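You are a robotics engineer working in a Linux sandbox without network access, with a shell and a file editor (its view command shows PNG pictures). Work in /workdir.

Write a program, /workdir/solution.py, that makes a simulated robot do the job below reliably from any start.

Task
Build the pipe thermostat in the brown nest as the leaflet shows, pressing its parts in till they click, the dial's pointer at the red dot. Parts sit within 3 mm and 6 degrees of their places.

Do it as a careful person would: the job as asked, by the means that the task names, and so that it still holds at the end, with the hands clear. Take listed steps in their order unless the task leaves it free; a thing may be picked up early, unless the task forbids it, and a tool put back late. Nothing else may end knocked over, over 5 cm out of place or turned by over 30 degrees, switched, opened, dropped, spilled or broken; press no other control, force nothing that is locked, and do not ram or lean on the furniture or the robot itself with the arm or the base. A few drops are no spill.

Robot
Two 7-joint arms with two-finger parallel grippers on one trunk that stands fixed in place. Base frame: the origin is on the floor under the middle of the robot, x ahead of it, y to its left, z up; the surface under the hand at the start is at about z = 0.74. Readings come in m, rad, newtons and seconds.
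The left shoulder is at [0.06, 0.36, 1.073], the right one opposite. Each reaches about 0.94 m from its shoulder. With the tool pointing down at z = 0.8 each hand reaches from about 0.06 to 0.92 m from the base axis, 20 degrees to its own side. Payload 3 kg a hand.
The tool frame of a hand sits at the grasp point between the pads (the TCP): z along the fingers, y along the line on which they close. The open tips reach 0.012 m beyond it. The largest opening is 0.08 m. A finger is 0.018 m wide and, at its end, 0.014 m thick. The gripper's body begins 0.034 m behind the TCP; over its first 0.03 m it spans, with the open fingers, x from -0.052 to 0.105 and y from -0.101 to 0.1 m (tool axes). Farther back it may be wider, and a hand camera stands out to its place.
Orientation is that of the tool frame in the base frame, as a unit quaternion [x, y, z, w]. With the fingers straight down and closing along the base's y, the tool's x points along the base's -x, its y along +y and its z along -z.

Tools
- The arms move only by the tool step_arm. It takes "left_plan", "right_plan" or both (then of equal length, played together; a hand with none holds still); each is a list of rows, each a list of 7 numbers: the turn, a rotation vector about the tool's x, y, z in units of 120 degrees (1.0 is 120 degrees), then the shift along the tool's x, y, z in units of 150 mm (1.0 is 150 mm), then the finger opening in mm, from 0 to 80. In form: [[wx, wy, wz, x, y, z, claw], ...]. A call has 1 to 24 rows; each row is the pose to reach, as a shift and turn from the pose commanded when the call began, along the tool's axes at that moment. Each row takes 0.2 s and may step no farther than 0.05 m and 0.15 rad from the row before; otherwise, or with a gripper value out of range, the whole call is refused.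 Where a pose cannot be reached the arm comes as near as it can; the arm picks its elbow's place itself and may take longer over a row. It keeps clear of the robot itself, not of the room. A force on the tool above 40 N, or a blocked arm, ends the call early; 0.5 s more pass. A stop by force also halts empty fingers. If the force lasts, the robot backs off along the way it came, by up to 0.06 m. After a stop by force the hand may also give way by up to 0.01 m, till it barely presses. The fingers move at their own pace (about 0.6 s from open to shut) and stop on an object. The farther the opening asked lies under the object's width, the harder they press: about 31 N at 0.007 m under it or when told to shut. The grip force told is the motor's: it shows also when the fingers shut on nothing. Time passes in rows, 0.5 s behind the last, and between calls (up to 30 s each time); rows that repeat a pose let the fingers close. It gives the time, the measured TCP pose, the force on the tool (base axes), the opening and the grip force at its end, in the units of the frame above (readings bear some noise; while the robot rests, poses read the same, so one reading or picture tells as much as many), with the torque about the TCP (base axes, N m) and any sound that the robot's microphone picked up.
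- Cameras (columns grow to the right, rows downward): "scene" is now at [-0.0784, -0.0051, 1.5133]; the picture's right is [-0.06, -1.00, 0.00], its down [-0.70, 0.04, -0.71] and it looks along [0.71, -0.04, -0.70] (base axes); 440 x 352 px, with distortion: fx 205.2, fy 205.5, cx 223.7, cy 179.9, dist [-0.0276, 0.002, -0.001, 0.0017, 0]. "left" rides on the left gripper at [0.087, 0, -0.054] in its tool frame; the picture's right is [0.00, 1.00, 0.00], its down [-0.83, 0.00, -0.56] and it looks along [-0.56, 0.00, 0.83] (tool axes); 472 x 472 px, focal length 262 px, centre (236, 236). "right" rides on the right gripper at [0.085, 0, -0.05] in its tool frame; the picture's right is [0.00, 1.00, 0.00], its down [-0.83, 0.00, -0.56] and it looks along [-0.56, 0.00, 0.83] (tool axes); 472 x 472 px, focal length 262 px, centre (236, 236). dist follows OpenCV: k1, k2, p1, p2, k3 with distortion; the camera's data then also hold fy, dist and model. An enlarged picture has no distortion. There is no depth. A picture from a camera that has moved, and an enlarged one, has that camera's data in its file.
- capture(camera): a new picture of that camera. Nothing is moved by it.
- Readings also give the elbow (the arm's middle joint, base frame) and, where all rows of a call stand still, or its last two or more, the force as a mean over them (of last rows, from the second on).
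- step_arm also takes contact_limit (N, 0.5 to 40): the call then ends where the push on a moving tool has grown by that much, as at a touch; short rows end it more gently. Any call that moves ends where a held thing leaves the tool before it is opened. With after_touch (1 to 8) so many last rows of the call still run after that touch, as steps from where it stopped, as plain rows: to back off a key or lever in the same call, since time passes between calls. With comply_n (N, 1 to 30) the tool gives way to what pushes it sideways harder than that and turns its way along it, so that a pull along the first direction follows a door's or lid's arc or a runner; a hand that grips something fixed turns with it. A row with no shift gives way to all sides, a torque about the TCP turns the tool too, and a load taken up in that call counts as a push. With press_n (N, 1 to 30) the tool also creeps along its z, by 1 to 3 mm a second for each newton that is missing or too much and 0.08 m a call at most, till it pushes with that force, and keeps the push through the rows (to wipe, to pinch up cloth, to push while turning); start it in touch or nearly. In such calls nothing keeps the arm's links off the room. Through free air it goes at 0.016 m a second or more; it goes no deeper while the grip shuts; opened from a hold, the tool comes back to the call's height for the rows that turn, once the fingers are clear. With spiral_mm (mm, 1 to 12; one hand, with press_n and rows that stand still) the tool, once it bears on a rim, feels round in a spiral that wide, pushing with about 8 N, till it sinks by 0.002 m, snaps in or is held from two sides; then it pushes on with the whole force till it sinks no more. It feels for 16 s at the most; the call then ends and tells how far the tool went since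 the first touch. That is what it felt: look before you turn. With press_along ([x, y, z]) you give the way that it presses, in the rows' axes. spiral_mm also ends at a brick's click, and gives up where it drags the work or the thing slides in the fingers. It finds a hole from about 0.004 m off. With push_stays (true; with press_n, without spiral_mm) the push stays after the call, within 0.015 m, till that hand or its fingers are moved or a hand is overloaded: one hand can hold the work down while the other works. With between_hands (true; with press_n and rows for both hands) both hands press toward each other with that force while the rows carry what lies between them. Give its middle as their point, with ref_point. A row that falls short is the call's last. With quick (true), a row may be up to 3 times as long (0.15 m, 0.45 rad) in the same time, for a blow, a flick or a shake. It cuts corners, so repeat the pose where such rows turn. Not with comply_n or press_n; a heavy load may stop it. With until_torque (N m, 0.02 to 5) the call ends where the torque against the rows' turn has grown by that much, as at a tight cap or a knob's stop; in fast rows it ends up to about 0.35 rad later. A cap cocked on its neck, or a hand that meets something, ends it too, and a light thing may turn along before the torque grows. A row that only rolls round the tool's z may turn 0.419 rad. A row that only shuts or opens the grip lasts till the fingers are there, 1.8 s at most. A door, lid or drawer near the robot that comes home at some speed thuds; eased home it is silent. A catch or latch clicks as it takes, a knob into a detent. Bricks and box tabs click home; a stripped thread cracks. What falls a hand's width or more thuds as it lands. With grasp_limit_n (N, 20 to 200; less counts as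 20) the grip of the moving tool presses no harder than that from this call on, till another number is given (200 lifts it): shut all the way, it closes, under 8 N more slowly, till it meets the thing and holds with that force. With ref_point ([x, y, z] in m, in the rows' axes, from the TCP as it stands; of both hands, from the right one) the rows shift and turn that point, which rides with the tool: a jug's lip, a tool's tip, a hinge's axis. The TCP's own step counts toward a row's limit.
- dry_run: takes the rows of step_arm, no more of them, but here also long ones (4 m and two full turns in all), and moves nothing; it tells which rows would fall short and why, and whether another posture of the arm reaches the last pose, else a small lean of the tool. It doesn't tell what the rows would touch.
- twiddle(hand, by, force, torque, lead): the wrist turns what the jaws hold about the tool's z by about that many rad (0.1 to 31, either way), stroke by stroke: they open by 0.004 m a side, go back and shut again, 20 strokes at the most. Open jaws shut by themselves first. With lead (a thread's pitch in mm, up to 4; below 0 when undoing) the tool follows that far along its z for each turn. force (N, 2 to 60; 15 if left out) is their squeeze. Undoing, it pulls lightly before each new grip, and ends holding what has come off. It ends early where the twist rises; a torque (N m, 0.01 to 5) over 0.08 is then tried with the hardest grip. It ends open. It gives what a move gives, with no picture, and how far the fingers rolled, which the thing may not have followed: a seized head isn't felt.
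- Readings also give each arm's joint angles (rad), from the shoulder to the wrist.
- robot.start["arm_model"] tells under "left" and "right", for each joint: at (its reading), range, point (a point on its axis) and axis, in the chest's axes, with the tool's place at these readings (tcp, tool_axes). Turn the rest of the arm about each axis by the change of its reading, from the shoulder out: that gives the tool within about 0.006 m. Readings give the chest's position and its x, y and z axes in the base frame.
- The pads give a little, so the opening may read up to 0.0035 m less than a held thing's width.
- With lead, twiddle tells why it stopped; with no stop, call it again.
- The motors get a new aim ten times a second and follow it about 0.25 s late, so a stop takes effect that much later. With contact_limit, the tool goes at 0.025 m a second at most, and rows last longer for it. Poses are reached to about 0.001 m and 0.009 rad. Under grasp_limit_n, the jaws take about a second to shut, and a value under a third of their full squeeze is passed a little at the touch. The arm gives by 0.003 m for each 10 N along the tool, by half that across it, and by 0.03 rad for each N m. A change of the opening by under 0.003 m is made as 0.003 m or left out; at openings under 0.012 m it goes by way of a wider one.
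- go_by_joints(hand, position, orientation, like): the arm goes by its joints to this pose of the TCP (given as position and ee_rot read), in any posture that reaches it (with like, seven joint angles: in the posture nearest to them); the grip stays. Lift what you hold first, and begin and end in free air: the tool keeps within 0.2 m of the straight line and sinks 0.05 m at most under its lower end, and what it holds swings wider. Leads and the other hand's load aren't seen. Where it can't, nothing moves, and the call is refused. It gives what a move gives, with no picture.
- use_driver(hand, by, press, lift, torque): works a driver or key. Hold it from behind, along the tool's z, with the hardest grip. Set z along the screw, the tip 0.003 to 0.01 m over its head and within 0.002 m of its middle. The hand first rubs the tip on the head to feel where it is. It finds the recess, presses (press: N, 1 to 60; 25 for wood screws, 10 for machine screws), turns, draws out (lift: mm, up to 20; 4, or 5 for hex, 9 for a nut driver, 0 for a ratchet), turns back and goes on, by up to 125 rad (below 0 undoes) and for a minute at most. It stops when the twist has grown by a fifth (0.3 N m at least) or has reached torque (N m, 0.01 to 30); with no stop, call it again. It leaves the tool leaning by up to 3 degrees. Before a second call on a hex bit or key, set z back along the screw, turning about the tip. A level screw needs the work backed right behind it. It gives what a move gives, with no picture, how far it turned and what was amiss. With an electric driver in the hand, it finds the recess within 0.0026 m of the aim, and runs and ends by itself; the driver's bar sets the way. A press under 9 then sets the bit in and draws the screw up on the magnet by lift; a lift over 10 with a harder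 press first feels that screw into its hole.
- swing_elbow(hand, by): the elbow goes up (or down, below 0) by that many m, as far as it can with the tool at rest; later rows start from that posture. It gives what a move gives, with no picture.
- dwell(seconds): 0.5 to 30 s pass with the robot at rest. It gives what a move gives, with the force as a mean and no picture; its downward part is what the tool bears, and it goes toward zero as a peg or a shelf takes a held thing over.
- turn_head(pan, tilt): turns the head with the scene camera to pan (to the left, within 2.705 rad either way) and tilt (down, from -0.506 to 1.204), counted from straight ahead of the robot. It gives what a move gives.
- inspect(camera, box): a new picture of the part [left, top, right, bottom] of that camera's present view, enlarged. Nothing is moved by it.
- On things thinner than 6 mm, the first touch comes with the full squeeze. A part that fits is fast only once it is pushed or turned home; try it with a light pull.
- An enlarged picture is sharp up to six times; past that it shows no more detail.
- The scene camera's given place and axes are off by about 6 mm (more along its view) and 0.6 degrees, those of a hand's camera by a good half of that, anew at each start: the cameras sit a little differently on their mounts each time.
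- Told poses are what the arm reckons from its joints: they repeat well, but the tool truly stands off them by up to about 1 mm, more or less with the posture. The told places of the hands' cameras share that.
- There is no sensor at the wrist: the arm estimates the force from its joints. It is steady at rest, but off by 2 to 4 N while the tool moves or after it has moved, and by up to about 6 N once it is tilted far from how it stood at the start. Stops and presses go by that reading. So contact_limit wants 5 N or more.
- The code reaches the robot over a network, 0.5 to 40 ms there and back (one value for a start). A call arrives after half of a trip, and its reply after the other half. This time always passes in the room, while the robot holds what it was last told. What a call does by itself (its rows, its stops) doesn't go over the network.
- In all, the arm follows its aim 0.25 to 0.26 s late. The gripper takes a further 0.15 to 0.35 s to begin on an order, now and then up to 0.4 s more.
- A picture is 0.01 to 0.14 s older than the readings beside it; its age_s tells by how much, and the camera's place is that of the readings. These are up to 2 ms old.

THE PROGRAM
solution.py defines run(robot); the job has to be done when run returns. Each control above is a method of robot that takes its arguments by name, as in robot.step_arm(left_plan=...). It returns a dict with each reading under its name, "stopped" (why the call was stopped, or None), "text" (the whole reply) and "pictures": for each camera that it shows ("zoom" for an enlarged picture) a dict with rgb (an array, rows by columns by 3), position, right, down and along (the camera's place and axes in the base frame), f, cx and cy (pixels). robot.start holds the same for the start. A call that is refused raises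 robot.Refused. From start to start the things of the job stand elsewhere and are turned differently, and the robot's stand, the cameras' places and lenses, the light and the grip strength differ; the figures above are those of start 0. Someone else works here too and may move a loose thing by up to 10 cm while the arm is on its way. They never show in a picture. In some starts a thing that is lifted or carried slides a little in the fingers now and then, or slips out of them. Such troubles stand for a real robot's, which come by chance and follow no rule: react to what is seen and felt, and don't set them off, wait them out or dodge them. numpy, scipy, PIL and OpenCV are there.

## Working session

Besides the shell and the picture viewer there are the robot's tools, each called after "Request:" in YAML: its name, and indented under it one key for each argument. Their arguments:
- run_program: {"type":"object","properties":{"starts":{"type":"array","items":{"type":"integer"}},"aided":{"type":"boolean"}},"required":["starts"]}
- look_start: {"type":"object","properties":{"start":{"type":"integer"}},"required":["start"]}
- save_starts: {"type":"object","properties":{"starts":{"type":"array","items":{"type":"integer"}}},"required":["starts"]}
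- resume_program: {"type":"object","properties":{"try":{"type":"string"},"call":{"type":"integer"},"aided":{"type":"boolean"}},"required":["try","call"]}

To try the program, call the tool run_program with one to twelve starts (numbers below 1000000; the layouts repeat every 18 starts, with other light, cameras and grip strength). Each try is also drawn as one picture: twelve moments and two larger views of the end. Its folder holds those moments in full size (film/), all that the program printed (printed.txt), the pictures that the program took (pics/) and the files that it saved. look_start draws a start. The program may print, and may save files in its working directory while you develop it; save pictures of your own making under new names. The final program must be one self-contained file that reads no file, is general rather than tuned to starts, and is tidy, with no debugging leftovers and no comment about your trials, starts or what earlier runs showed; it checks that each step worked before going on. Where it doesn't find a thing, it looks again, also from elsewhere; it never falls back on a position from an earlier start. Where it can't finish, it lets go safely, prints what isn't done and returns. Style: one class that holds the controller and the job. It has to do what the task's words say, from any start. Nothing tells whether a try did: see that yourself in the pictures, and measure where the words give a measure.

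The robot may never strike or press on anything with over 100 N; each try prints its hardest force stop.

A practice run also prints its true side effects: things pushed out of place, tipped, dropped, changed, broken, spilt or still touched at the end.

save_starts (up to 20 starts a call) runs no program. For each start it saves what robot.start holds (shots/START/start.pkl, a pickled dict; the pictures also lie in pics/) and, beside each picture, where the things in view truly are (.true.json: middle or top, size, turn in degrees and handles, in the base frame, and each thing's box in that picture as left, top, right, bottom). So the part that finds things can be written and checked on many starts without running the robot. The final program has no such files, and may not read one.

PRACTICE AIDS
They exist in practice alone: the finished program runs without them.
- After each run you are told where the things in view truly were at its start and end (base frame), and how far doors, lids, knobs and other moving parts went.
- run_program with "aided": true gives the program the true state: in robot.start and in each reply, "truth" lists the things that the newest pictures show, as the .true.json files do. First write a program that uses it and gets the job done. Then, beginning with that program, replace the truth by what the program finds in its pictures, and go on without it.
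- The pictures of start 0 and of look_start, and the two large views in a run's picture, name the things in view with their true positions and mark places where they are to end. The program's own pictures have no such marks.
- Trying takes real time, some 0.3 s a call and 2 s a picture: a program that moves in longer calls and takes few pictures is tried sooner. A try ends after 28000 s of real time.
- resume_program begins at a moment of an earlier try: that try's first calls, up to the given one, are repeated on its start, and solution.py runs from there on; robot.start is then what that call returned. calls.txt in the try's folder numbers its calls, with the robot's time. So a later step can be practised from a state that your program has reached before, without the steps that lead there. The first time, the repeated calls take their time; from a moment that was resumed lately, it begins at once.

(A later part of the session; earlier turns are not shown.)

```bash
cd /workdir; cat src/c_vision.py src/d_arm.py
```

```text
    # ------------------------------------------------------------------------ fitting shapes

    @staticmethod
    def edge_points(form, place, eye, chosen):
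        """The chosen edge samples in the room, moved onto the rounded surface, and their outward direction."""
        own_eye = moved(inverse(place), eye)
        points, first, second = form.points[chosen], form.first[chosen], form.second[chosen]
        sight = unit(own_eye - points)
        flat = form.under[chosen] >= 0
        rim = ~flat & ((sight * first).sum(1) * (sight * second).sum(1) < 0)
        across = unit(np.cross(form.along[chosen], sight))
        across *= np.sign((across * np.where(flat[:, None], second, first + second)).sum(1, keepdims=True))
        surface = np.where(rim[:, None], across, unit(first + second))
        points = points + form.rounding[chosen, None] * (surface - first - second)
        return moved(place, points), across @ place[:3, :3].T

    def visible_edges(self, form, place, view, others=()):
        """Edge samples that the view shows, each with the step of tone that is expected across it."""
        eye = view.pose[:3, 3]
        sight = unit(moved(inverse(place), eye) - form.points)
        first, second = (sight * form.first).sum(1), (sight * form.second).sum(1)
        flat = form.under >= 0
        rim = ~flat & (first * second < 0)
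        crease = ~flat & (np.minimum(first, second) > 0.05) & ((form.first * form.second).sum(1) < 0.8)
        chosen = np.flatnonzero(rim | crease | flat & (first > 0.2))
        points, across = self.edge_points(form, place, eye, chosen)
        pixels = project(view, points)
        distance = np.linalg.norm(points - eye, axis=1)
        things = [(form, place), *others]
        inner = cast(things, eye, points - 0.3 * MM * across)[0]
        outer, behind = cast(things, eye, points + 0.6 * MM * across)
        floor = (eye[2] - TABLE_Z) / np.maximum(unit(eye - points)[:, 2], 1e-3)
        behind = np.where(flat[chosen], form.under[chosen], np.where(outer < floor, behind, form.backdrop))
        keep = ((np.minimum(inner, outer) > distance - 2.5 * MM) & (inner < distance + 8 * MM)
                & (pixels > 4).all(1) & (pixels < np.array(view.rgb.shape[1::-1]) - 5).all(1))
        normals = unit(project(view, points + 0.1 * MM * across) - pixels)
        tangents = unit(project(view, points + 0.1 * MM * form.along[chosen] @ place[:3, :3].T) - pixels)
        normals = unit(normals - tangents * (normals * tangents).sum(1, keepdims=True))
        step = np.where(crease[chosen, None], 0, TONES[behind] - TONES[form.colour[chosen]])
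        return Record(chosen=chosen[keep], pixels=pixels[keep], normals=normals[keep], step=step[keep],
                      strong=np.abs(step[keep]).sum(1) > 0.1, scale=view.f / distance[keep])

    @staticmethod
    def measure_edges(view, edges, reach):
        """Looks up to reach across each edge; gives the offset in pixels and how clear the edge is."""
        pitch = max(0.5, reach * np.median(edges.scale) / 14)
        count = max(4, int(reach * np.median(edges.scale) / pitch + 1))
        half = max(1, int(round(2.0 / pitch)))
        offsets = np.arange(-count - half - 2, count + half + 3) * pitch
        line = edges.pixels[:, None] + offsets[:, None] * edges.normals[:, None]
        sideways = edges.normals[:, None, ::-1] * (1, -1) * max(1.2, pitch)
        rgb = sum(cv2.remap(view.rgb, (line + k * sideways).astype(np.float32), None, cv2.INTER_LINEAR,
                            borderMode=cv2.BORDER_REPLICATE).astype(np.float32) for k in (-1, 0, 1)) / 3
        tone = tones(rgb)
        jump = (tone[:, 2 * half:] - tone[:, :-2 * half])[:, 2:-2]
        expected = edges.step / ((edges.step ** 2).sum(1, keepdims=True) + 1e-6)
        clear = np.where(edges.strong[:, None], np.einsum("nsc,nc->ns", jump, expected) / 0.5,
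                         np.abs(jump[..., 0]) / 0.35)
        slope = np.linalg.norm(rgb[:, 2:] - rgb[:, :-2], axis=-1)[:, half - 1:len(offsets) - half - 1]
        peak = (slope[:, 2:-2] >= slope[:, 1:-3]) & (slope[:, 2:-2] >= slope[:, 3:-1])
        merit = np.tanh(np.maximum(clear, 0)) * peak * np.exp(-0.8 * (np.arange(-count, count + 1) / count) ** 2)
        best, rows = merit.argmax(1), np.arange(len(rgb))
        window = slope[rows[:, None], best[:, None] + np.arange(5)]
        window = (window - 0.7 * window.min(1, keepdims=True)) ** 2 + 1e-6
        offset = (best - count + window @ np.arange(-2, 3) / window.sum(1)) * pitch
        return offset, np.clip(clear[rows, best], 0, 1) * peak[rows, best]

    def fit(self, form, place, views, axes, spread, others=(), reaches=(2.5, 1.5, 0.8, 0.5, 0.5), prior=None):
        """Moves a shape onto its edges in the views, held to a prior pose by a spread along the axes."""
        frame = pose(moved(place, form.middle), axes)
        start = place if prior is None else prior
        state = twist(inverse(frame) @ place @ inverse(start) @ frame)
        stiffness = np.diag(1 / np.square(spread))
        for reach in reaches:
            rows = []
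            for view in views:
                edges = self.visible_edges(form, place, view, others)
                if len(edges.chosen) < 8:
                    continue
                offset, clear = self.measure_edges(view, edges, reach * MM)
                points = self.edge_points(form, place, view.pose[:3, 3], edges.chosen)[0]
                nudges = [frame @ pose(d[:3], d[3:]) @ inverse(frame) for d in np.eye(6) * 1e-5]
                slopes = np.stack([((project(view, moved(nudge, points)) - edges.pixels) * edges.normals).sum(1)
                                   for nudge in nudges], 1) * 1e5 / edges.scale[:, None]
                rows.append((slopes, offset / edges.scale, clear, np.maximum(0.4 * MM, 1.2 / edges.scale), edges.strong,
                             form.under[edges.chosen] >= 0))
            if not rows:
                return Record(place=place, support=0.0, seen=0, evidence=0.0)
            slopes, misses, clear, band, strong, marks = map(np.concatenate, zip(*rows))
            weights = clear ** 2 * np.where(strong, 1, 0.25)
            weights *= 25 * len(views) / max(weights.sum(), 25) / (0.15 * MM) ** 2
            change = np.zeros(6)
            for width in (1.0, 0.6, 0.4, 0.3):
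                robust = weights / (1 + ((misses - slopes @ change) / (width * reach * MM)) ** 2) ** 2
                change = np.linalg.solve(slopes.T @ (robust[:, None] * slopes) + stiffness,
                                         slopes.T @ (robust * misses) - stiffness @ state)
            state = state + change
            place = frame @ pose(state[:3], state[3:]) @ inverse(frame) @ start
        met = clear * (np.abs(misses - slopes @ change) < band)
        doubt = min(0.6 + met[marks].mean(), 1.0) if marks.sum() > 20 else 1.0
        return Record(place=place, support=doubt * met[strong].sum() / max(strong.sum(), 1), seen=int(strong.sum()),
                      evidence=(met - np.where(strong, 0.45, 0.3)).sum())

    def search(self, form, places, view, radius, others=(), keep=4, any_backdrop=False):
        """Slides each of the places across the picture by up to radius; gives those that match best."""
        middle = moved(places[0], form.middle)
        scale = view.f / np.linalg.norm(middle - view.pose[:3, 3])
        shrink = min(1.0, 1 / (scale * max(0.6 * MM, form.radius / 45, radius / 40)))
        small = cv2.resize(view.rgb, None, fx=shrink, fy=shrink, interpolation=cv2.INTER_AREA)
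        span = int(radius * scale * shrink) + 1
        tone = np.pad(tones(cv2.GaussianBlur(small.astype(np.float32), (0, 0), 0.7)),
                      ((span + 2,) * 2, (span + 2,) * 2, (0, 0)), mode="edge")
        rightward, downward = (np.gradient(tone, axis=axis) * 3 for axis in (1, 0))
        maps, found = {}, []
        for place in places:
            edges = self.visible_edges(form, place, view, others)
            strong = np.flatnonzero(edges.strong | any_backdrop)
            if any_backdrop:
                edges.step[form.under[edges.chosen] < 0] = 0
            strong = strong[::len(strong) // 150 + 1]
            total = np.zeros((2 * span + 1,) * 2, np.float32)
            for k in strong:
                way = int(round(np.arctan2(edges.normals[k, 1], edges.normals[k, 0]) * 8 / np.pi)) % 16
                key = (way, *edges.step[k])
                if key not in maps:
                    jump, across = (rightward * np.cos(angle) + downward * np.sin(angle)
                                    for angle in (way * np.pi / 8, (way + 4) * np.pi / 8))
                    if edges.step[k].any():
                        match = jump @ edges.step[k] / (edges.step[k] @ edges.step[k])
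                    else:
                        match = 1.5 * (np.linalg.norm(jump, axis=-1) - np.linalg.norm(across, axis=-1))
                    maps[key] = np.clip(match / 0.5 - 0.1, 0, 1).astype(np.float32)
                u, v = ((edges.pixels[k] + 0.5) * shrink).astype(int) + 2
                total += maps[key][v:v + 2 * span + 1, u:u + 2 * span + 1]
            if len(strong) > 15:
                v, u = np.unravel_index(total.argmax(), total.shape)
                middle = moved(place, form.middle)
                there = on_level(view, project(view, middle) + (np.array([u, v]) - span) / shrink, middle[2])
                found.append((total[v, u] / len(strong), pose(there - middle) @ place))
        best = []
        for _, place in sorted(found, key=lambda item: -item[0]):
            if len(best) < keep and all(np.linalg.norm(twist(inverse(b) @ place)[3:]) > 20 * DEG for b in best):
                best.append(place)
        return best
    # --------------------------------------------------------------------------- kinematics

    def forward(self, hand, joints):
        """Tool poses, joint points and joint axes for rows of joint angles."""
        model = self.robot.start["arm_model"][hand]
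        chest = np.array(self.robot.start["chest position"])
        turn, shift = np.tile(np.eye(3), (len(joints), 1, 1)), np.zeros((len(joints), 3))
        points, axes = [], []
        for k, (point, axis) in enumerate(zip(np.array(model["point"]) + chest, unit(np.array(model["axis"])))):
            points.append(turn @ point + shift)
            axes.append(turn @ axis)
            turn = turn @ Rotation.from_rotvec(np.outer(joints[:, k] - model["at"][k], axis)).as_matrix()
            shift = points[-1] - turn @ point
        tools = np.tile(np.eye(4), (len(joints), 1, 1))
        tools[:, :3, :3] = turn @ Rotation.from_matrix(np.transpose(model["tool_axes"])).as_matrix()
        tools[:, :3, 3] = turn @ (model["tcp"] + chest) + shift
        return tools, np.stack(points, 1), np.stack(axes, 1)

    def postures(self, hand, tools):
        """Joint angles with the elbow upright for each tool pose, and whether the arm has room there."""
        tools = np.reshape(tools, (-1, 4, 4))
        limits = np.array(self.robot.start["arm_model"][hand]["range"])
        side = 1 if hand == "right" else -1
        bearing = np.arctan2(*(tools[:, :2, 3] - self.shoulder[hand]).T[::-1])
        joints = np.tile([0, 0.8, 0, 1.5, 0, 0.9, 0], (len(tools), 1))
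        joints[:, 0] = side * bearing
        joints[:, 6] = side * (bearing - np.arctan2(-tools[:, 0, 1], tools[:, 1, 1]))
        for _ in range(22):
            now, points, axes = self.forward(hand, joints)
            askew = Rotation.from_matrix(tools[:, :3, :3] @ now[:, :3, :3].transpose(0, 2, 1)).as_rotvec()
            miss = np.c_[tools[:, :3, 3] - now[:, :3, 3], 0.3 * askew]
            slope = np.concatenate([np.cross(axes, now[:, None, :3, 3] - points), 0.3 * axes], 2)
            slope[:, 2] = 0
            change = np.linalg.solve(slope @ slope.transpose(0, 2, 1) + 1e-4 * np.eye(7), slope @ miss[..., None])[..., 0]
            joints += change * 0.4 / np.maximum(np.abs(change).max(1, keepdims=True), 0.4)
            joints[:, 3] = np.maximum(joints[:, 3], STRETCHED - 0.05)
        joints[:, 6] = (joints[:, 6] - limits[6].mean() + np.pi) % (2 * np.pi) + limits[6].mean() - np.pi
        inside = ((joints > limits[:, 0] + 0.1) & (joints < limits[:, 1] - 0.1)).all(1)
        return joints, (inside & (np.linalg.norm(miss, axis=1) < 0.5 * MM) & (joints[:, 3] > STRETCHED)
                        & (joints[:, 5] > 0.15) & (np.abs(joints[:, 4]) < 1.7))

    # ------------------------------------------------------------------------------- moving

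    def tool(self, hand):
        """The measured pose of a hand's tool."""
        return pose(self.state[hand + "_position"], Rotation.from_quat(self.state[hand + "_ee_rot"]).as_matrix())

    def joints(self, hand):
        return np.array(self.state[hand + "_joint angles"])

    def width(self, hand):
        return self.state[hand + "_gripper_width"]

    def holding(self):
        """Whether the pads are as far apart as the picked part is wide."""
        return self.load is not None and abs(self.width(self.load.hand) - self.load.width) < 3 * MM

    def play(self, hand, targets, **options):
        """Moves the tool through up to 24 poses; tells whether it got to the last."""
        rows = []
        for target in targets:
            step = twist(inverse(self.aim[hand]) @ target)
            rows.append([*(step[3:] / (120 * DEG)), *(step[:3] / 0.15), self.opening[hand] / MM])
        reply = self.robot.step_arm(**{hand + "_plan": np.array(rows).tolist()}, **options)
        self.state.update(reply)
        self.clicked |= "snap" in str(reply.get("heard")) or "click" in str(reply.get("heard"))
        drifted = "press_n" in options or "comply_n" in options
        arrived = not reply["stopped"] and "out of reach" not in reply["text"]
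        self.aim[hand] = targets[-1] if arrived and not drifted else self.tool(hand)
        return arrived

    def slide(self, hand, target, pace, **options):
        """Moves the tool along a straight line, by pace a row at most."""
        while True:
            start = self.aim[hand]
            step = twist(inverse(start) @ target)
            count = int(max(np.linalg.norm(step[:3]) / pace, np.linalg.norm(step[3:]) / 0.08)) + 1
            parts = np.arange(1, min(count, 24) + 1) / count
            if not self.play(hand, [start @ pose(step[:3] * k, step[3:] * k) for k in parts], **options):
                return False
            if parts[-1] == 1:
                return True

    def lower(self, hand, target, pace=0.004, limit=8):
        """Feels its way down to a pose, trying a touch twice; gives the height at which the tool ends."""
        if not self.slide(hand, target, pace, contact_limit=limit) and (self.load is None or self.holding()):
            self.slide(hand, target, pace, contact_limit=limit)
        return self.tool(hand)[2, 3] - target[2, 3]

    def lift(self, hand):
        return self.slide(hand, raised(self.aim[hand], HOVER), 0.008)

    def push(self, hand, force, rows, **options):
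        """Presses straight down with a force."""
        self.play(hand, [self.aim[hand]] * rows, press_n=force, press_along=(-self.aim[hand][2, :3]).tolist(), **options)

    def ease(self, hand):
        """Takes the push off the tool by aiming it where it stands."""
        if not self.swing(hand, self.tool(hand), self.joints(hand)):
            self.push(hand, 1, 10, comply_n=3)

    def set_fingers(self, hand, opening):
        if opening != self.opening[hand]:
            self.opening[hand] = opening
            self.play(hand, [self.aim[hand]] * 5)

    def swing(self, hand, target, joints):
        """One move by the joints; tells whether the tool arrived."""
        try:
            reply = self.robot.go_by_joints(hand=hand, position=target[:3, 3].tolist(), like=joints.tolist(),
                                            orientation=Rotation.from_matrix(target[:3, :3]).as_quat().tolist())
        except self.robot.Refused:
            self.state["stopped"] = None
            return False
        self.state.update(reply)
        arrived = not reply["stopped"] and np.linalg.norm(self.tool(hand)[:3, 3] - target[:3, 3]) < 3 * MM
        self.aim[hand] = target if arrived else self.tool(hand)
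        return arrived

    # ----------------------------------------------------------------------------- pictures

    def as_view(self, hand, picture):
        """A picture with the pose that the camera has on the tool."""
        return Record(rgb=np.ascontiguousarray(picture["rgb"]), pose=self.tool(hand) @ self.lens[hand].on_tool,
                      f=picture["f"], centre=np.array([picture["cx"], picture["cy"]]) - 0.5)

    def capture(self, hand):
        return self.as_view(hand, self.robot.capture(camera=hand)["pictures"][hand])

    def photograph(self, hand, point, radius):
        """An enlarged picture of the ball round a point."""
        lens = self.lens[hand]
        view = Record(pose=self.tool(hand) @ lens.on_tool, f=lens.f, centre=lens.centre)
        half = int(np.clip(lens.f * radius / moved(inverse(view.pose), point)[2], lens.size / 12, lens.size / 2))
        u, v = np.clip(project(view, point), half, lens.size - half).astype(int)
        reply = self.robot.inspect(camera=hand, box=[int(k) for k in (u - half, v - half, u + half, v + half)])
        return self.as_view(hand, reply["pictures"]["zoom"])
```

```bash
cd /workdir; cat src/e_world.py src/f_survey.py
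```

```text
    # ------------------------------------------------------------------------ keeping clear

    def things(self, without=None):
        """Shapes and poses of all that is known to stand on the bench."""
        return [(known.form, known.place) for known in (self.nest, self.leaflet, *self.parts)
                if known.place is not None and known is not without]

    def fingers(self, hand):
        return finger_shape(self.width(hand)), self.tool(hand)

    def chart(self, without=None):
        """Draws the map of heights, and widens it by the room that each part of the robot needs."""
        heights = np.full(MAP_SIZE, TABLE_Z, np.float32)
        solids = [moved(place, body.corners) for form, place in self.things(without) for body in form.bodies]
        for corners in sorted(solids, key=lambda solid: solid[:, 2].max()):
            outline = cv2.convexHull(np.stack(cells(corners)[::-1], -1))
            cv2.fillConvexPoly(heights, outline, float(corners[:, 2].max()))
        heights = np.maximum(heights, np.float32(TABLE_Z + self.clutter_height) * (self.ground == CLUTTER))
        self.wall = 0.54 if self.nest.place is None else self.nest.place[1, 3] + WALL_FROM_NEST
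        heights[:, cells(Y * self.wall)[1]:] = 2.0
        self.heights = Record(plain=heights, fine=widened(heights, 1) + 0.8 * MM, coarse=widened(heights, 5) + 2.5 * MM,
                              transit=widened(heights, 14) + 12 * MM,
                              arm=cv2.dilate(heights, np.ones((111, 111), np.uint8)) + 0.06)

    @staticmethod
    def above(heights, tools, points):
        """For each tool pose, whether all of its points are over these heights."""
        free = np.zeros(len(tools), bool)
        for k in range(0, len(tools), 2000):
            at = carried(tools[k:k + 2000].astype(np.float32), points.astype(np.float32))
            free[k:k + 2000] = (at[..., 2] > heights[cells(at)]).all(1)
        return free

    def hand_clear(self, tools, points):
        free = self.above(self.heights.coarse, tools, points.coarse)
        free[free] = self.above(self.heights.fine, tools[free], points.fine)
        return free

    def arm_clear(self, hand, joints):
        tools, points, _ = self.forward(hand, joints)
        elbow, wrist, flange = points[:, 3], points[:, 4], points[:, 6]
        links = np.stack([elbow, (elbow + wrist) / 2, wrist, flange, flange - 0.11 * tools[:, :3, 2]], 1)
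        return (links[..., 2] > self.heights.arm[cells(links)]).all(1) & (links[:, :3, 1].max(1) < self.wall - 0.125)

    def route(self, hand, target, rise, back):
        """Stops and postures of a way that rises and draws back by so much, or None if it is not clear."""
        ends = (self.aim[hand], target)
        stops = [pose([*(back * unit(self.shoulder[hand] - end[:2, 3])), rise]) @ end for end in ends if rise] + [target]
        joints, reachable = self.postures(hand, stops)
        legs = list(zip([self.joints(hand), *joints], joints))
        path = np.vstack([np.linspace(a, b, 3 + int(np.abs(b - a).max() / 0.025)) for a, b in legs])
        tools = self.forward(hand, path)[0]
        points = hand_points(self.width(hand) / MM, 0)
        if self.load is not None and self.load.hand == hand:
            points.fine = np.vstack([points.fine, moved(self.load.pose, self.load.part.form.points[::4])])
        at_end = np.min([np.abs(tools - end)[:, :3].max((1, 2)) for end in ends], axis=0) < 0.04
        roomy = self.above(self.heights.transit, tools, np.vstack([points.fine, points.coarse]))
        if not (reachable[-1] and ((roomy | at_end & self.hand_clear(tools, points)) & self.arm_clear(hand, path)).all()):
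            return None
        route = []
        for (a, b), stop in zip(legs, stops):
            between = np.linspace(a, b, 2 + int(np.abs(b - a).max() / 2.4))[1:]
            route += zip([*self.forward(hand, between)[0][:-1], stop], between)
        return route

    def travel(self, hand, target):
        """Takes the tool to a pose through free air, by the lowest way that is clear; tells whether it got there."""
        for rise, back in ((0, 0), (0.03, 0), (0.03, 0.04), (0.06, 0.08), (0.1, 0.14), (0.16, 0.22)):
            route = self.route(hand, target, rise, back)
            if route is not None:
                if all(self.swing(hand, stop, posture) for stop, posture in route):
                    return True
                if self.state["stopped"]:
                    break
        return False

    def park(self, hand):
        parked = pose([0.4, self.shoulder[hand][1], 1.0]) @ upright()
        if not np.allclose(self.aim[hand], parked, atol=0.02):
            self.travel(hand, parked)

    def use(self, hand):
        """Gets the other hand out of the way."""
        self.park(HANDS[1 - HANDS.index(hand)])

    def go_to(self, hand, x, y, z, yaw):
        """Takes a hand to a place from which its camera looks over the bench."""
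        self.use(hand)
        return self.travel(hand, pose([x, y, z]) @ upright(yaw * DEG, 5 * DEG))
    # ----------------------------------------------------------------------- finding things

    def calibrate(self, hand):
        """Finds how the camera truly sits from how it sees the open pads; tells whether they showed clearly."""
        self.set_fingers(hand, 0.08)
        form, tool = self.fingers(hand)
        view = self.capture(hand)
        guesses = [self.search(form, [pose(view.pose[:3, 2] * (depth + k) * MM) @ tool for k in (-2, 0, 2)], view, 0.014)[0]
                   for depth in range(-18, 19, 6)]
        views = [self.photograph(hand, moved(tool, [0, side * 0.045, 0.003]), 0.03) for side in SIDES]
        found = max((self.fit(form, guess, views, tool[:3, :3], [0.006] * 3 + [0.008] * 3, prior=tool,
                              reaches=(2.5, 2.5, 1.5, 1.5, 1, 1, 0.6, 0.4, 0.3)) for guess in guesses),
                    key=lambda item: item.support)
        if found.support > 0.7:
            self.lens[hand].on_tool = inverse(found.place) @ view.pose
        return found.support > 0.7

    def recognise(self, sought, view, where, radius, others, enough=1.0):
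        """The best fit of a thing that lies on the bench within radius of a point."""
        best = Record(place=None, support=0.0)
        for turn in sought.rests:
            if best.support > enough:
                break
            yaws = np.arange(0, 360 / len(sought.alike) if abs(turn[2, 2]) > 0.9 else 360, 10) * DEG
            places = [resting(sought.form, turn, where, yaw) for yaw in yaws]
            for place in self.search(sought.form, places, view, radius, others, keep=3):
                found = self.fit(sought.form, place, [view], np.eye(3), LYING, others)
                if found.seen > 20 and found.support > best.support:
                    best = found
        return best

    def find_leaflet(self, view, others):
        form, turn = self.leaflet.form, self.leaflet.rests[0]
        spread = (0.05, 0.05, 0.002, 0.002, 0.002, 0.1)
        places = [resting(form, turn, (1.0, 0.05), yaw * DEG) for yaw in range(-36, 37, 2)]
        fits = [self.fit(form, place @ pose(Y * aside), [view], np.eye(3), spread, others, (16, 12, 8, 5, 3))
                for place in self.search(form, places, view, 0.16, others, keep=2) for aside in np.arange(-3, 4) * 0.02]
        found = max(fits, key=lambda item: item.support ** 2 * item.seen, default=None)
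        if found and found.support > 0.5:
            self.leaflet.place = found.place

    def front_edge(self, view):
        """How far ahead the bench begins: where the dark floor gives way to it."""
        xs = np.arange(0.48, 0.64, 0.002)
        grid = np.stack(np.meshgrid(xs, view.pose[1, 3] + np.linspace(-0.12, 0.12, 49), TABLE_Z), -1)[:, :, 0]
        light = np.median(tones(sampled(view, grid))[..., 0], axis=0)
        return xs[np.argmax(light[2:] - light[:-2]) + 1]

    def label_side(self, view, place):
        """The nest's pose, turned so that its label is on its own -y side."""
        strip = np.array([(x, -42, 10) for x in range(-30, 31)]) * MM
        ways = [place, place @ pose(turn=Z * np.pi)]
        return max(ways, key=lambda way: sampled(view, moved(way, strip)[None])[..., 2].mean())

    def name_blob(self, hand, view, blob, shade, hidden):
        """Looks closely at a patch that is not the bench; tells whether it showed a thing that was missing."""
        where, radius = extent(on_level(view, np.argwhere(blob)[:, ::-1], TABLE_Z + 0.01))
        cell = (moved(inverse(view.pose), where)[2] / view.f) ** 2
        likely = []
        for sought in (self.nest, *self.parts):
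            size = np.sort(sought.form.high - sought.form.low)
            own = shades(TONES[sought.form.body_colours[0]] - TONES[0])
            if (sought.place is None or sought.support < 0.8) and (shade[blob] == own).sum() * cell > 0.3 * size[0] * size[1] \
                    and 0.55 * sought.form.radius < radius < sought.form.radius + 0.06:
                likely.append(sought)
        if not likely or where[0] > FARTHEST:
            return False
        zoom = self.photograph(hand, where, radius + 0.015)
        others = [self.fingers(hand), *self.things()]
        fits = []
        for sought in sorted(likely, key=lambda item: abs(item.form.radius - radius)):
            leeway = max(radius - 0.7 * sought.form.radius, 0) + 0.008
            fits.append((sought, self.recognise(sought, zoom, where, leeway, others, enough=0.75)))
            if fits[-1][1].support > 0.75:
                break
        sought, found = max(fits, key=lambda pair: pair[1].support)
        if found.support < (0.55 if sought.place is None else sought.support + 0.05):
            return False
        covered = silhouette([(sought.form, found.place)], view)
        if hidden[covered].mean() > 0.06 or (shade[covered] > 0).mean() < 0.45:
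            return False
        sought.place = self.label_side(zoom, found.place) if sought is self.nest else found.place
        sought.support = found.support
        return True

    def scan(self, hand):
        """Takes a wide picture; names what it shows, and notes which cells of the bench are bare."""
        view = self.capture(hand)
        fingers = self.fingers(hand)
        size = self.lens[hand].size
        hidden = silhouette([fingers], view, 5) | ~np.pad(np.ones((size - 30, size - 8), bool), ((4, 26), (4, 4)))
        ground = on_level(view, np.moveaxis(np.mgrid[:size, :size][::-1], 0, -1), TABLE_Z)
        tone = tones(cv2.GaussianBlur(view.rgb, (0, 0), 0.6))
        tone -= np.median(tone[~hidden & (np.abs(ground[..., 0] - 0.72) < 0.12) & (np.abs(ground[..., 1]) < 0.5)], axis=0)
        shade = shades(tone)
        bare = (shade == 0) & ~hidden
        if self.front is None:
            self.front = self.front_edge(view)
        bench = (ground[..., 0] > self.front + 0.005) & (ground[..., 0] < 1.05) & (np.abs(ground[..., 1]) < 0.75)
        if self.leaflet.place is None:
            self.find_leaflet(view, [fingers])
        for part in self.parts:
            if part.place is not None and not part.home:
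                covered = silhouette([(part.form, part.place)], view)
                if (covered & bare).sum() > 0.7 * covered.sum():
                    part.place = None
        tried = hidden | ~bench
        while blobs := patches(~bare & ~tried & ~silhouette(self.things(), view, 2)):
            if not self.name_blob(hand, view, blobs[0], shade, hidden):
                tried |= blobs[0]
                self.strays.append(extent(on_level(view, np.argwhere(blobs[0])[:, ::-1], TABLE_Z + 0.01)))
        known = silhouette(self.things(), view, 3)
        odd = cv2.morphologyEx((~bare & ~known & ~hidden).astype(np.uint8), cv2.MORPH_OPEN, np.ones((2, 2))) > 0
        verdict = np.select([hidden | ~bench, known, odd], [UNSEEN, BEHIND, CLUTTER], BARE).astype(np.uint8)
        pixels = project(view, np.insert(map_grid(), 2, TABLE_Z, axis=-1)).astype(np.float32)
        verdict = cv2.remap(verdict, pixels, None, cv2.INTER_NEAREST)
        fresh = (verdict != UNSEEN) & ((verdict != BEHIND) | (self.ground != BARE))
        self.ground[fresh] = verdict[fresh]
        self.chart()

    def survey(self, wanted, near=None):
        """Looks over the whole bench, or near a point; from other places too while a wanted thing is missing."""
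        outlooks = OUTLOOKS if near is None else sorted(OUTLOOKS, key=lambda outlook: (
            outlook not in OUTLOOKS[:3], abs(outlook[2] - near[1])))
        self.strays = []
        for k, (hand, *spot) in enumerate(outlooks):
            if k >= (3 if near is None else 1) and all(sought.place is not None for sought in wanted):
                break
            if self.go_to(hand, *spot):
                self.set_fingers(hand, 0.014)
                self.scan(hand)
            if near is not None and k in (1, len(outlooks) - 1) and wanted[0].place is None:
                self.hunt(wanted[0], near)
        return all(sought.place is not None for sought in wanted)

    # ---------------------------------------------------------------------- parts that fell

    def watch_nest(self, hand, grid=None):
        """The tones of the nest and all in it from above, laid out on a grid; None if the hand can't get there."""
        if grid is None:
            grid = moved(self.nest.place, np.moveaxis(np.mgrid[-92:93, -56:57, 20:21][..., 0], 0, -1) * MM)
        middle = grid.mean((0, 1))
        if not self.go_to(hand, middle[0] - 0.01, middle[1], TABLE_Z + 0.21, 0):
            return None
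        self.set_fingers(hand, 0.014)
        view = self.photograph(hand, middle, 0.115)
        view.rgb = cv2.GaussianBlur(view.rgb, (0, 0), 1.2)
        return Record(hand=hand, grid=grid, tone=tones(sampled(view, grid)))

    def changes(self):
        """The spots in the nest that no longer look as they did before the present part."""
        now = self.record and self.watch_nest(self.record.hand, self.record.grid)
        if now is None:
            return []
        change = now.tone - self.record.tone
        change = np.linalg.norm(change - np.median(change, axis=(0, 1)), axis=-1)
        return [extent(now.grid[patch]) for patch in patches(change > 0.25)[:2]]

    def views_round(self, where, radius):
        """Up to three close pictures of a spot from different sides."""
        hand, views = "left" if where[1] > 0.05 else "right", []
        self.use(hand)
        for yaw in (0, 75, -75, 40, -40, 120, -120):
            if len(views) < 3 and self.travel(hand, pose(where) @ upright(yaw * DEG, -8 * DEG) @ pose(-Z * 0.14)):
                views.append(self.photograph(hand, where, radius))
        return views

    def fit_fallen(self, part, views, where, radius):
        """The best fit of a part that lies any way within radius of a point."""
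        form, others = part.form, self.things(without=part)
        guesses = self.search(form, tumbles(form, where), views[0], radius, keep=14, any_backdrop=True)
        fits = []
        for guess in guesses:
            sight = moved(guess, form.middle) - views[0].pose[:3, 3]
            fits += [self.fit(form, pose(sight / sight[2] * rise * MM) @ guess, views, np.eye(3), FALLEN, others, (4, 2.5, 1.5))
                     for rise in range(-4, 37, 8)]
        fits = [self.fit(form, fit.place, views, np.eye(3), FALLEN, others, (2.5, 1.5, 1, 0.8, 0.5, 0.5))
                for fit in sorted(fits, key=lambda fit: -fit.evidence)[:12]]
        return max(fits, key=lambda fit: fit.evidence, default=Record(evidence=0.0))

    def hunt(self, part, near):
        """Looks for a part that lies any way, on the bench or in the nest, at the spots where something new shows."""
        spots = [spot for spot in self.strays if spot[0][0] < FARTHEST and np.linalg.norm(spot[0][:2] - near[:2]) < 0.3]
        spots = sorted(spots + self.changes(), key=lambda spot: np.linalg.norm(spot[0][:2] - near[:2]))
        best = Record(evidence=0.0)
        for _ in range(3):
            if not spots or best.evidence > 0 and best.support > 0.7:
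                break
            where, radius = spots[0]
            leeway = min(abs(radius - 0.8 * part.form.radius) + 0.012, 0.07)
            spots = [spot for spot in spots if np.linalg.norm(spot[0][:2] - where[:2]) > 0.7 * leeway]
            views = self.views_round(where, part.form.radius + leeway)
            if views:
                best = max(best, self.fit_fallen(part, views, where, leeway), key=lambda fit: fit.evidence)
        if best.evidence > 0 and best.support > 0.45:
            part.place, part.support = best.place, best.support
```

```bash
cd /workdir; cat src/g_plan.py
```

```text
    # ----------------------------------------------------------------------------- planning

    def seat(self, part):
        return (self.nest.place if self.frame is None else self.frame) @ part.seat

    def efforts(self, tools, points, care, lean=0.1):
        """For each hand, what it costs to work at each tool pose; infinite where it can't."""
        costs = np.full((len(HANDS), len(tools)), np.inf)
        tilt = np.arctan2(tools[:, 2, 0], -tools[:, 2, 2])
        chosen = np.flatnonzero((np.abs(tools[:, 2, 1]) < lean) & (tilt > -40 * DEG) & (tilt < 62 * DEG))
        chosen = chosen[self.hand_clear(tools[chosen], points)]
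        if not len(chosen):
            return costs
        cramped = ~self.above(self.heights.coarse, tools[chosen], np.vstack([points.fine, points.coarse + Z * 0.002]))
        shallow = ~self.above(self.heights.fine + 2.5 * MM, tools[chosen], points.fine)
        awkward = care * (tilt[chosen] ** 2 + 4 * tools[chosen, 2, 1] ** 2 + 0.15 * shallow) + 0.1 * cramped
        rounded = np.round(tools[chosen] / [0.02, 0.02, 0.02, 0.012])
        _, first, back = np.unique(rounded, axis=0, return_index=True, return_inverse=True)
        for k, hand in enumerate(HANDS):
            joints, reachable = self.postures(hand, tools[chosen[first]])
            strain = 2 * np.maximum(1 - joints[:, 3], 0) ** 2 + np.maximum(0.5 - joints[:, 5], 0)
            strain[~(reachable & self.arm_clear(hand, joints))] = np.inf
            costs[k, chosen] = strain[back] + awkward
        return costs

    def free_spots(self, part):
        """A few bare spots of the bench with room for a part."""
        empty = (self.heights.plain < TABLE_Z + MM).astype(np.uint8)
        room = cv2.distanceTransform(empty, cv2.DIST_L2, 5) * MM
        bare = cv2.distanceTransform(empty & (self.ground == BARE), cv2.DIST_L2, 5) * MM
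        grid = map_grid()
        merit = np.where(bare > part.form.radius + 0.025, np.minimum(room, 0.12), -np.inf)
        best = [(merit - 0.4 * np.linalg.norm(grid - (self.front + 0.08, y), axis=-1)).argmax() for y in (-0.2, 0, 0.2)]
        return [grid.reshape(-1, 2)[k] for k in set(best) if np.isfinite(merit.flat[k])]

    @staticmethod
    def bench_places(part, rests, spots):
        """The poses in which a part can be set down on these spots."""
        return [resting(part.form, turn, spot, yaw * DEG) for spot in spots for turn in rests
                for yaw in range(0, 360 // len(part.alike) if abs(turn[2, 2]) > 0.99 else 360, 30)]

    def grip_costs(self, grips, alike, places, care, lean=0.1):
        """Costs by place, by turn of a part's symmetry, by hand and by grip."""
        costs = []
        for group in grips:
            tools = np.array(places)[:, None, None] @ alike[:, None] @ group.poses
            efforts = self.efforts(tools.reshape(-1, 4, 4), group.points, care, lean)
            costs.append(efforts.reshape(len(HANDS), *tools.shape[:3]) + group.costs / 2)
        return np.concatenate(costs, -1).transpose(1, 2, 0, 3)

    @staticmethod
    def cheapest(grips, alike, source, costs, places, remaining):
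        """The move with the least cost of taking a part, leaving it at one of the places, and going on from there."""
        total = source + (costs + remaining[:, None, None]).min(0)
        if not np.isfinite(total).any():
            return None
        turn, hand, index = np.unravel_index(total.argmin(), total.shape)
        group, number = [(group, number) for group in grips for number in range(len(group.poses))][index]
        group.costs[number] += 0.5  # so that a move which leads nowhere is not tried for ever
        return Record(hand=HANDS[hand], width=group.width, opening=group.opening, points=group.points,
                      grip=alike[turn] @ group.poses[number], cost=total.min(), rough=False,
                      ends=[Record(place=place, remaining=remaining[k]) for k, place in enumerate(places)
                            if np.isfinite(costs[k, hand, index] + remaining[k])])

    def plan(self, part, direct=True):
        """The move that begins the cheapest way to the seat, which may (or must) lead over the bench."""
        self.chart(without=part)
        places = [self.seat(part)]
        source = self.grip_costs(part.grips, part.alike, [part.place], BENCH_CARE, 0.6)[0]
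        costs = self.grip_costs(part.grips, part.alike, places, SEAT_CARE).min(1)
        costs[costs > 2.5] = np.inf
        if not np.isfinite(source).any():
            return self.rough_plan(part)
        roundabout = not direct or (source.min(0) + costs[0]).min() > 1
        spare = self.bench_places(part, part.rests, self.free_spots(part)) if roundabout else []
        if spare:
            costs = np.vstack([costs, self.grip_costs(part.grips, part.alike, spare, BENCH_CARE).min(1)])
        remaining = np.r_[0, np.full(len(spare), np.inf)]
        for _ in range(3):
            onward = (costs + remaining[:, None, None]).min(0)
            remaining[1:] = 1 + (costs[1:] + onward).min((1, 2))
        remaining[0] = 0 if direct else np.inf
        return self.cheapest(part.grips, part.alike, source, costs, places + spare, remaining) or self.rough_plan(part)

    def rough_plan(self, part):
        """A move that pinches a part any way that it can and sets it down in the open, tipped up if it fell over."""
        form, turn, alike, spots = part.form, part.place[:3, :3], part.alike[:1], self.free_spots(part)
        top = form.middle + turn[2] * max(((form.corners - form.middle) @ turn[2]).max() - 0.012, 0)
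        tips = np.array([0, -30, 30, -60, 60, -75, 75, -90, 90] if len(part.rests) == 1 else [0]) * DEG
        moves = []
        for angle in np.arange(12) * 15 * DEG:
            axis = turn.T @ [np.cos(angle), np.sin(angle), 0]
            along = (form.corners - top) @ axis
            middle = top + axis * (along.min() + along.max()) / 2
            if np.ptp(along) > 0.07 or not spots:
                continue
            grips = grips_of(form, [(axis, np.ptp(along) / MM, middle / MM, range(1, 10, 2), 20 * np.ptp(along))], 4)
            places = np.array(self.bench_places(part, turn @ Rotation.from_rotvec(np.outer(tips, axis)).as_matrix(), spots))
            costs = self.grip_costs(grips, alike, [part.place, *places], BENCH_CARE)
            remaining = 1 + np.arccos(places[:, 2, 2].clip(-1, 1)) + 0.8 * np.abs(places[:, 2, 1])
            moves.append(self.cheapest(grips, alike, costs[0], costs[1:, 0], places, remaining))
        move = min(filter(None, moves), key=lambda move: move.cost, default=None)
        if move is not None:
            move.rough = True
        return move

    def leaving(self, place, loose):
        """The tool's pose that leaves the held part at a place; loose, the part may settle a little by itself."""
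        load = self.load
        planned, exact = place @ load.move.grip, place @ inverse(load.pose)
        if not loose or not close(planned, exact, 6 * MM, 7 * DEG):
            return exact
        return raised(planned, max(TABLE_Z - moved(planned @ load.pose, load.part.form.corners)[:, 2].min(), 0))

    def load_efforts(self, places, loose):
        """What it costs to bring the held part to each place, given how it sits in the hand."""
        load, tools = self.load, []
        for place, slack in zip(places, loose):
            planned, tool = place @ load.move.grip, self.leaving(place, slack)
            tools.append(planned if close(planned, tool, 1.5 * MM, 2 * DEG) else raised(tool, 0.5 * MM))
        return self.efforts(np.array(tools), load.move.points, 1.0)[HANDS.index(load.hand)]

    def destination(self):
        """Where the held part goes next: as planned, or else to any free place on the bench."""
        part, move = self.load.part, self.load.move
        self.chart()
        rests = [self.load.origin[:3, :3]] if move.rough else part.rests
        spare = [Record(place=place, remaining=2 - place[2, 2])
                 for place in self.bench_places(part, rests, self.free_spots(part))]
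        for ends in (move.ends, spare):
            ends = [Record(place=end.place @ turn, remaining=end.remaining)
                    for end in ends for turn in part.alike[:1 if move.rough else None]]
            remaining = np.array([end.remaining for end in ends])
            costs = self.load_efforts([end.place for end in ends], remaining > 0) + remaining if ends else []
            if np.isfinite(costs).any():
                return ends[np.argmin(costs)]
        return None

    def hemmed_in(self, part):
        """Whether no hand could take a part from where it lies, once the parts before it are built in."""
        if part.place is None or np.linalg.norm(part.place[:2, 3] - self.nest.place[:2, 3]) > 0.2:
            return False
        count = [other is part for other in self.parts].index(True)
        places = [other.place for other in self.parts]
        for other in self.parts[:count]:
            other.place = self.seat(other)
        self.chart(without=part)
        for other, place in zip(self.parts, places):
            other.place = place
        return not np.isfinite(self.grip_costs(part.grips, part.alike, [part.place], BENCH_CARE)).any()
```

```bash
cd /workdir; cat src/h_job.py
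```

```text
    # ------------------------------------------------------------------------ close looks

    def refit(self, part, place, view, axes, spread, others, reaches=(2.5, 1.5, 0.8, 0.5, 0.5)):
        """Fits a part near a pose; the round dial is also tried turned, for where its pointer shows."""
        found = self.fit(part.form, place, [view], axes, spread, others, reaches)
        if part is self.dial:
            spins = [self.fit(part.form, found.place @ pose(turn=Z * yaw * DEG), [view], found.place[:3, :3], SPUN, others,
                              (1.2, 0.6)) for yaw in range(0, 360, 8)]
            spun = self.fit(part.form, max(spins, key=lambda fit: fit.support).place, [view], axes, spread, others, reaches)
            if spun.support > found.support + 0.04:
                return spun
        return found

    def look_again(self, hand, part):
        """Refits a loose part from close by; tells whether it lies about as it was thought to."""
        where = moved(part.place, part.form.middle)
        view = self.photograph(hand, where, part.form.radius + 0.015)
        others = [self.fingers(hand), *self.things(without=part)]
        found = same = self.refit(part, part.place, view, np.eye(3), LYING, others, (4, 2.5, 1.5, 0.8, 0.5, 0.5))
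        if same.support < 0.8:
            found = max(same, self.recognise(part, view, where, 0.015, others),
                        key=lambda fit: fit.support + 0.05 * (fit is same))
        unmoved = close(part.place, found.place, 6 * MM, 6 * DEG)
        part.place = found.place if found.support > min(0.55, 0.7 * part.support) else None
        part.support = found.support
        return part.place is not None and unmoved

    def refit_load(self):
        """Finds how the held part sits between the pads, where it may have slid; tells whether it showed."""
        if not self.holding() or self.load.move.rough:
            return False
        load = self.load
        form, tool = load.part.form, self.tool(load.hand)
        view = self.photograph(load.hand, moved(tool @ load.pose, form.middle), form.radius + 0.015)
        others = [self.fingers(load.hand), *self.things()]
        found = self.refit(load.part, tool @ load.pose, view, tool[:3, :3], HELD, others)
        for doubt, gain, *grid in SLIDES:
            if found.support < doubt * load.support:
                slides = [tool @ pose([x * MM, 0, z * MM], Y * turn * DEG) @ load.pose for x, z, turn in product(*grid)]
                slides.sort(key=lambda slide: -self.fit(form, slide, [view], tool[:3, :3], SLID, others, (3,)).support)
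                slid = max((self.fit(form, slide, [view], tool[:3, :3], SLID, others, (4, 2.5, 1.5, 0.8, 0.5, 0.5))
                            for slide in slides[:18]), key=lambda fit: fit.support)
                found = slid if slid.support > found.support + gain else found
        if found.support > 0.45:
            load.pose, load.support = inverse(tool) @ found.place, found.support
        return found.support > 0.45

    def refit_work(self, hand):
        """Finds the nest from close by, and the shell or cover that sits in it; tells whether the nest showed."""
        nest, base, cover = self.nest, self.base, self.cover
        view = self.photograph(hand, moved(nest.place, [0, 0, 0.02]), 0.08)
        near = [self.fingers(hand)] + ([(self.load.part.form, self.tool(hand) @ self.load.pose)] if self.load else [])
        found = self.fit(nest.form, nest.place, [view], np.eye(3), FIXED, near + self.things(without=nest),
                         (4, 2.5, 1.5, 0.8, 0.5, 0.4))
        if found.support < 0.4:
            return False
        nest.place = found.place
        self.move_frame(nest.place)
        if base.home:
            shell = cover if cover.home else base
            found = self.fit(shell.form, shell.place, [view], np.eye(3), NESTED, near + self.things(without=shell),
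                             (1.2, 0.8, 0.5, 0.4))
            self.move_frame(found.place @ inverse(shell.seat))
        return True

    def move_frame(self, frame):
        self.frame = frame
        for part in self.parts:
            if part.home:
                part.place = self.seat(part)

    def lodged(self, part):
        """The turn of its symmetry with which a part sits about in its seat, or None."""
        return next((turn for turn in part.alike if part.place is not None
                     and close(self.seat(part) @ turn, part.place, 3.5 * MM, (180 if part.clicked else 10) * DEG)), None)

    def check(self, hand, part):
        """Looks at a part that was pressed in; it is home if it clicked, or stays in for two presses, and sits right."""
        self.refit_work(hand)
        seat = self.seat(part)
        view = self.photograph(hand, moved(seat, part.form.middle), part.form.radius + 0.01)
        found = self.refit(part, seat, view, np.eye(3), SEATED, [self.fingers(hand), *self.things(without=part)])
        shows = found.support > 0.35
        right = close(seat, found.place, 2.5 * MM, (2.5 if part is self.dial else 4) * DEG)
        part.place, part.near, part.support = found.place if shows else None, seat[:3, 3], found.support
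        part.home = (part.clicked or part.presses > 1 or part is self.base) and right if shows else part.clicked
        self.move_frame(self.frame)

    # ----------------------------------------------------------------------------- handling

    def grasp(self, part, move):
        """Closes the fingers on a part; tells whether they hold it, and otherwise leaves them clear of it."""
        hand = move.hand
        part.near = moved(part.place, part.form.middle)
        self.chart()
        self.use(hand)
        self.set_fingers(hand, move.opening)
        if not self.travel(hand, raised(part.place @ move.grip, HOVER)) or not self.look_again(hand, part):
            return False
        origin, part.place = part.place, None
        if self.slide(hand, raised(origin @ move.grip, 0.035), 0.005) and self.lower(hand, origin @ move.grip) < 2.5 * MM:
            self.set_fingers(hand, 0)
            if self.width(hand) > 6 * MM and (move.rough or abs(self.width(hand) - move.width) < 3 * MM):
                self.load = Record(hand=hand, part=part, move=move, origin=origin, pose=inverse(move.grip),
                                   width=self.width(hand), support=0.95)
                return True
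            self.set_fingers(hand, move.opening)
        self.lift(hand)
        return False

    def let_go(self):
        load, self.load = self.load, None
        self.ease(load.hand)
        self.set_fingers(load.hand, load.move.opening)
        self.lift(load.hand)

    def put_down(self, place):
        """Sets the held part on the bench, if the way there is clear."""
        load, hand, part = self.load, self.load.hand, self.load.part
        if not self.travel(hand, raised(self.leaving(place, True), HOVER)):
            return
        seen = self.refit_load()
        if not self.holding() or not np.isfinite(self.load_efforts([place], [True])[0]):
            return
        target = self.leaving(place, True)
        if self.lower(hand, raised(target, 0.008)) < 2 * MM and self.holding():
            self.lower(hand, raised(target, -MM), 0.002, 6)
        if not self.holding():
            return
        if self.tool(hand)[2, 3] - target[2, 3] < (0.007 if seen else 0.025):
            part.near = moved(target @ load.pose, part.form.middle)
            part.place, part.support = pose((part.near - moved(place, part.form.middle)) * (1, 1, 0)) @ place, 0.9
            self.let_go()
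            part.place = part.place if seen else None
        else:
            cv2.circle(self.ground, [int(k) for k in cells(place[:3, 3])[::-1]], 30, CLUTTER, -1)
            self.lift(hand)

    def press_home(self, place):
        """Feeds the held part into its seat and presses it; tells whether it went all the way."""
        load, hand, part = self.load, self.load.hand, self.load.part

        def short():
            return self.holding() and (self.tool(hand) @ load.pose)[2, 3] - place[2, 3] > 3.2 * MM

        self.clicked = False
        self.slide(hand, raised(place @ inverse(load.pose), -2 * MM), 0.0015, contact_limit=6)
        if short():
            self.push(hand, 7, 8, comply_n=2)
        if short():
            self.refit_load()
        if short():
            self.push(hand, 10, 4, spiral_mm=3)
        if self.holding() and not short():
            self.push(hand, 10 if part is self.base else 28, 12, comply_n=3)
            if not self.clicked and part is not self.base:
                self.push(hand, 30, 8, comply_n=3)
                self.play(hand, [raised(self.aim[hand], -k * MM) for k in (1, 2, 3, 3)])
        part.clicked |= self.clicked
        if part.clicked or self.holding() and not short():
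            part.presses += 1
            return True
        self.ease(hand)
        return False

    def insert(self, place):
        """Takes the held part to its seat and leaves it there, if it goes in."""
        load, hand, part = self.load, self.load.hand, self.load.part
        turn = inverse(self.seat(part)) @ place
        if not self.travel(hand, raised(place @ inverse(load.pose), HOVER)):
            return
        for height in (LOW, ENTRY):
            ready = self.refit_load() and self.refit_work(hand)
            place = self.seat(part) @ turn
            if not (ready and np.isfinite(self.load_efforts([place], [False])[0])
                    and self.lower(hand, raised(place @ inverse(load.pose), height), 0.003) < 2 * MM):
                break
        else:
            if self.press_home(place):
                part.place = place
                self.let_go()
                self.check(hand, part)
                return
        if self.holding():
            self.lift(hand)

    def adjust(self, part, move):
        """Takes hold of a part that is in its seat, without lifting it, turns it right and presses it if need be."""
        place = self.seat(part) @ self.lodged(part)
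        if self.grasp(part, move):
            origin, hand = self.load.origin, move.hand
            turn = Z * np.clip(twist(place @ inverse(origin))[5], -0.5, 0.5)
            self.slide(hand, pose(origin[:3, 3], turn) @ pose(-origin[:3, 3]) @ self.aim[hand], 0.002)
            if not part.clicked:
                self.press_home(place)
            part.place = place
            self.let_go()
            self.check(hand, part)

    def carry(self, part, move):
        """Picks a part and leaves it in its seat or on the bench, unless it gets away."""
        if not self.grasp(part, move):
            return
        part.clicked, part.presses = False, 0
        self.lift(move.hand)
        for attempt in range(6):
            self.refit_load()
            move.ends = move.ends if attempt < 3 else []
            end = self.destination() if self.holding() else None
            if end is None:
                break
            (self.put_down if end.remaining else self.insert)(end.place)
        if self.holding():
            self.set_aside()
        if self.load is not None:
            self.note_loss()

    def set_aside(self):
        """Lowers a part that fits nowhere, as it hangs, till it or the hand touches the bench, and lets it go."""
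        hand, part = self.load.hand, self.load.part
        for spot in [*self.free_spots(part), part.near[:2]]:
            if not self.holding() or self.travel(hand, pose([*spot, TABLE_Z + 0.09], self.aim[hand][:3, :3])):
                break
        if self.holding():
            self.lower(hand, raised(self.aim[hand], TABLE_Z - self.aim[hand][2, 3]), 0.003, 6)
            part.near = self.tool(hand)[:3, 3]
            self.let_go()

    def note_loss(self):
        """The part has left the fingers: it is somewhere below, and it may have moved its neighbours."""
        load, self.load = self.load, None
        load.part.near = self.tool(load.hand)[:3, 3]
        self.lift(load.hand)
        for other in self.parts:
            if not other.home and other.place is not None and np.linalg.norm(other.place[:2, 3] - load.part.near[:2]) < 0.13:
                other.near, other.place = other.place[:3, 3], None

    # ------------------------------------------------------------------------------ the job

    def shift(self, part):
        """Moves a part to a free place on the bench; tells whether there was a way to try."""
        move = self.plan(part, direct=False)
        if move is not None:
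            self.carry(part, move)
        return move is not None

    def make_room(self, part):
        """Clears away the nearest loose neighbour of a part that no hand can get at, or else looks anew."""
        neighbours = [(np.linalg.norm(other.place[:2, 3] - part.place[:2, 3]), k) for k, other in enumerate(self.parts)
                      if other is not part and other.place is not None and not other.home]
        if not any(distance < 0.15 and self.shift(self.parts[k]) for distance, k in sorted(neighbours)):
            self.clutter_height /= 2
            part.near, part.place = part.place[:3, 3], None

    def install(self, part):
        """Gets one part into its seat; tells whether it is there."""
        self.record = self.watch_nest(min(HANDS, key=lambda hand: np.linalg.norm(self.aim[hand][:3, 3] - self.nest.place[:3, 3])))
        for other in self.parts:
            for _ in range(2):
                if not other.home and other is not part and self.hemmed_in(other):
                    self.shift(other)
        for _ in range(16):
            if part.place is None and not self.survey([part], self.nest.place[:3, 3] if part.near is None else part.near):
                return False
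            move = self.plan(part)
            if move is None:
                self.make_room(part)
            elif part is not self.base and self.lodged(part) is not None:
                self.adjust(part, move)
            else:
                self.carry(part, move)
            if part.home:
                return True
        return False

    def build(self):
        for hand in HANDS:
            for outlook in [None] + [outlook for outlook in OUTLOOKS if outlook[0] == hand]:
                if (outlook is None or self.go_to(*outlook)) and self.calibrate(hand):
                    break
        self.survey([self.nest, self.leaflet, *self.parts])
        finished = self.nest.place is not None and all(self.install(part) for part in self.parts)
        self.chart()
        for hand in HANDS:
            self.park(hand)
        if finished:
            print("The thermostat is built.")
        else:
            print("Not done; not in place:", ", ".join(part.name for part in self.parts if not part.home))
```

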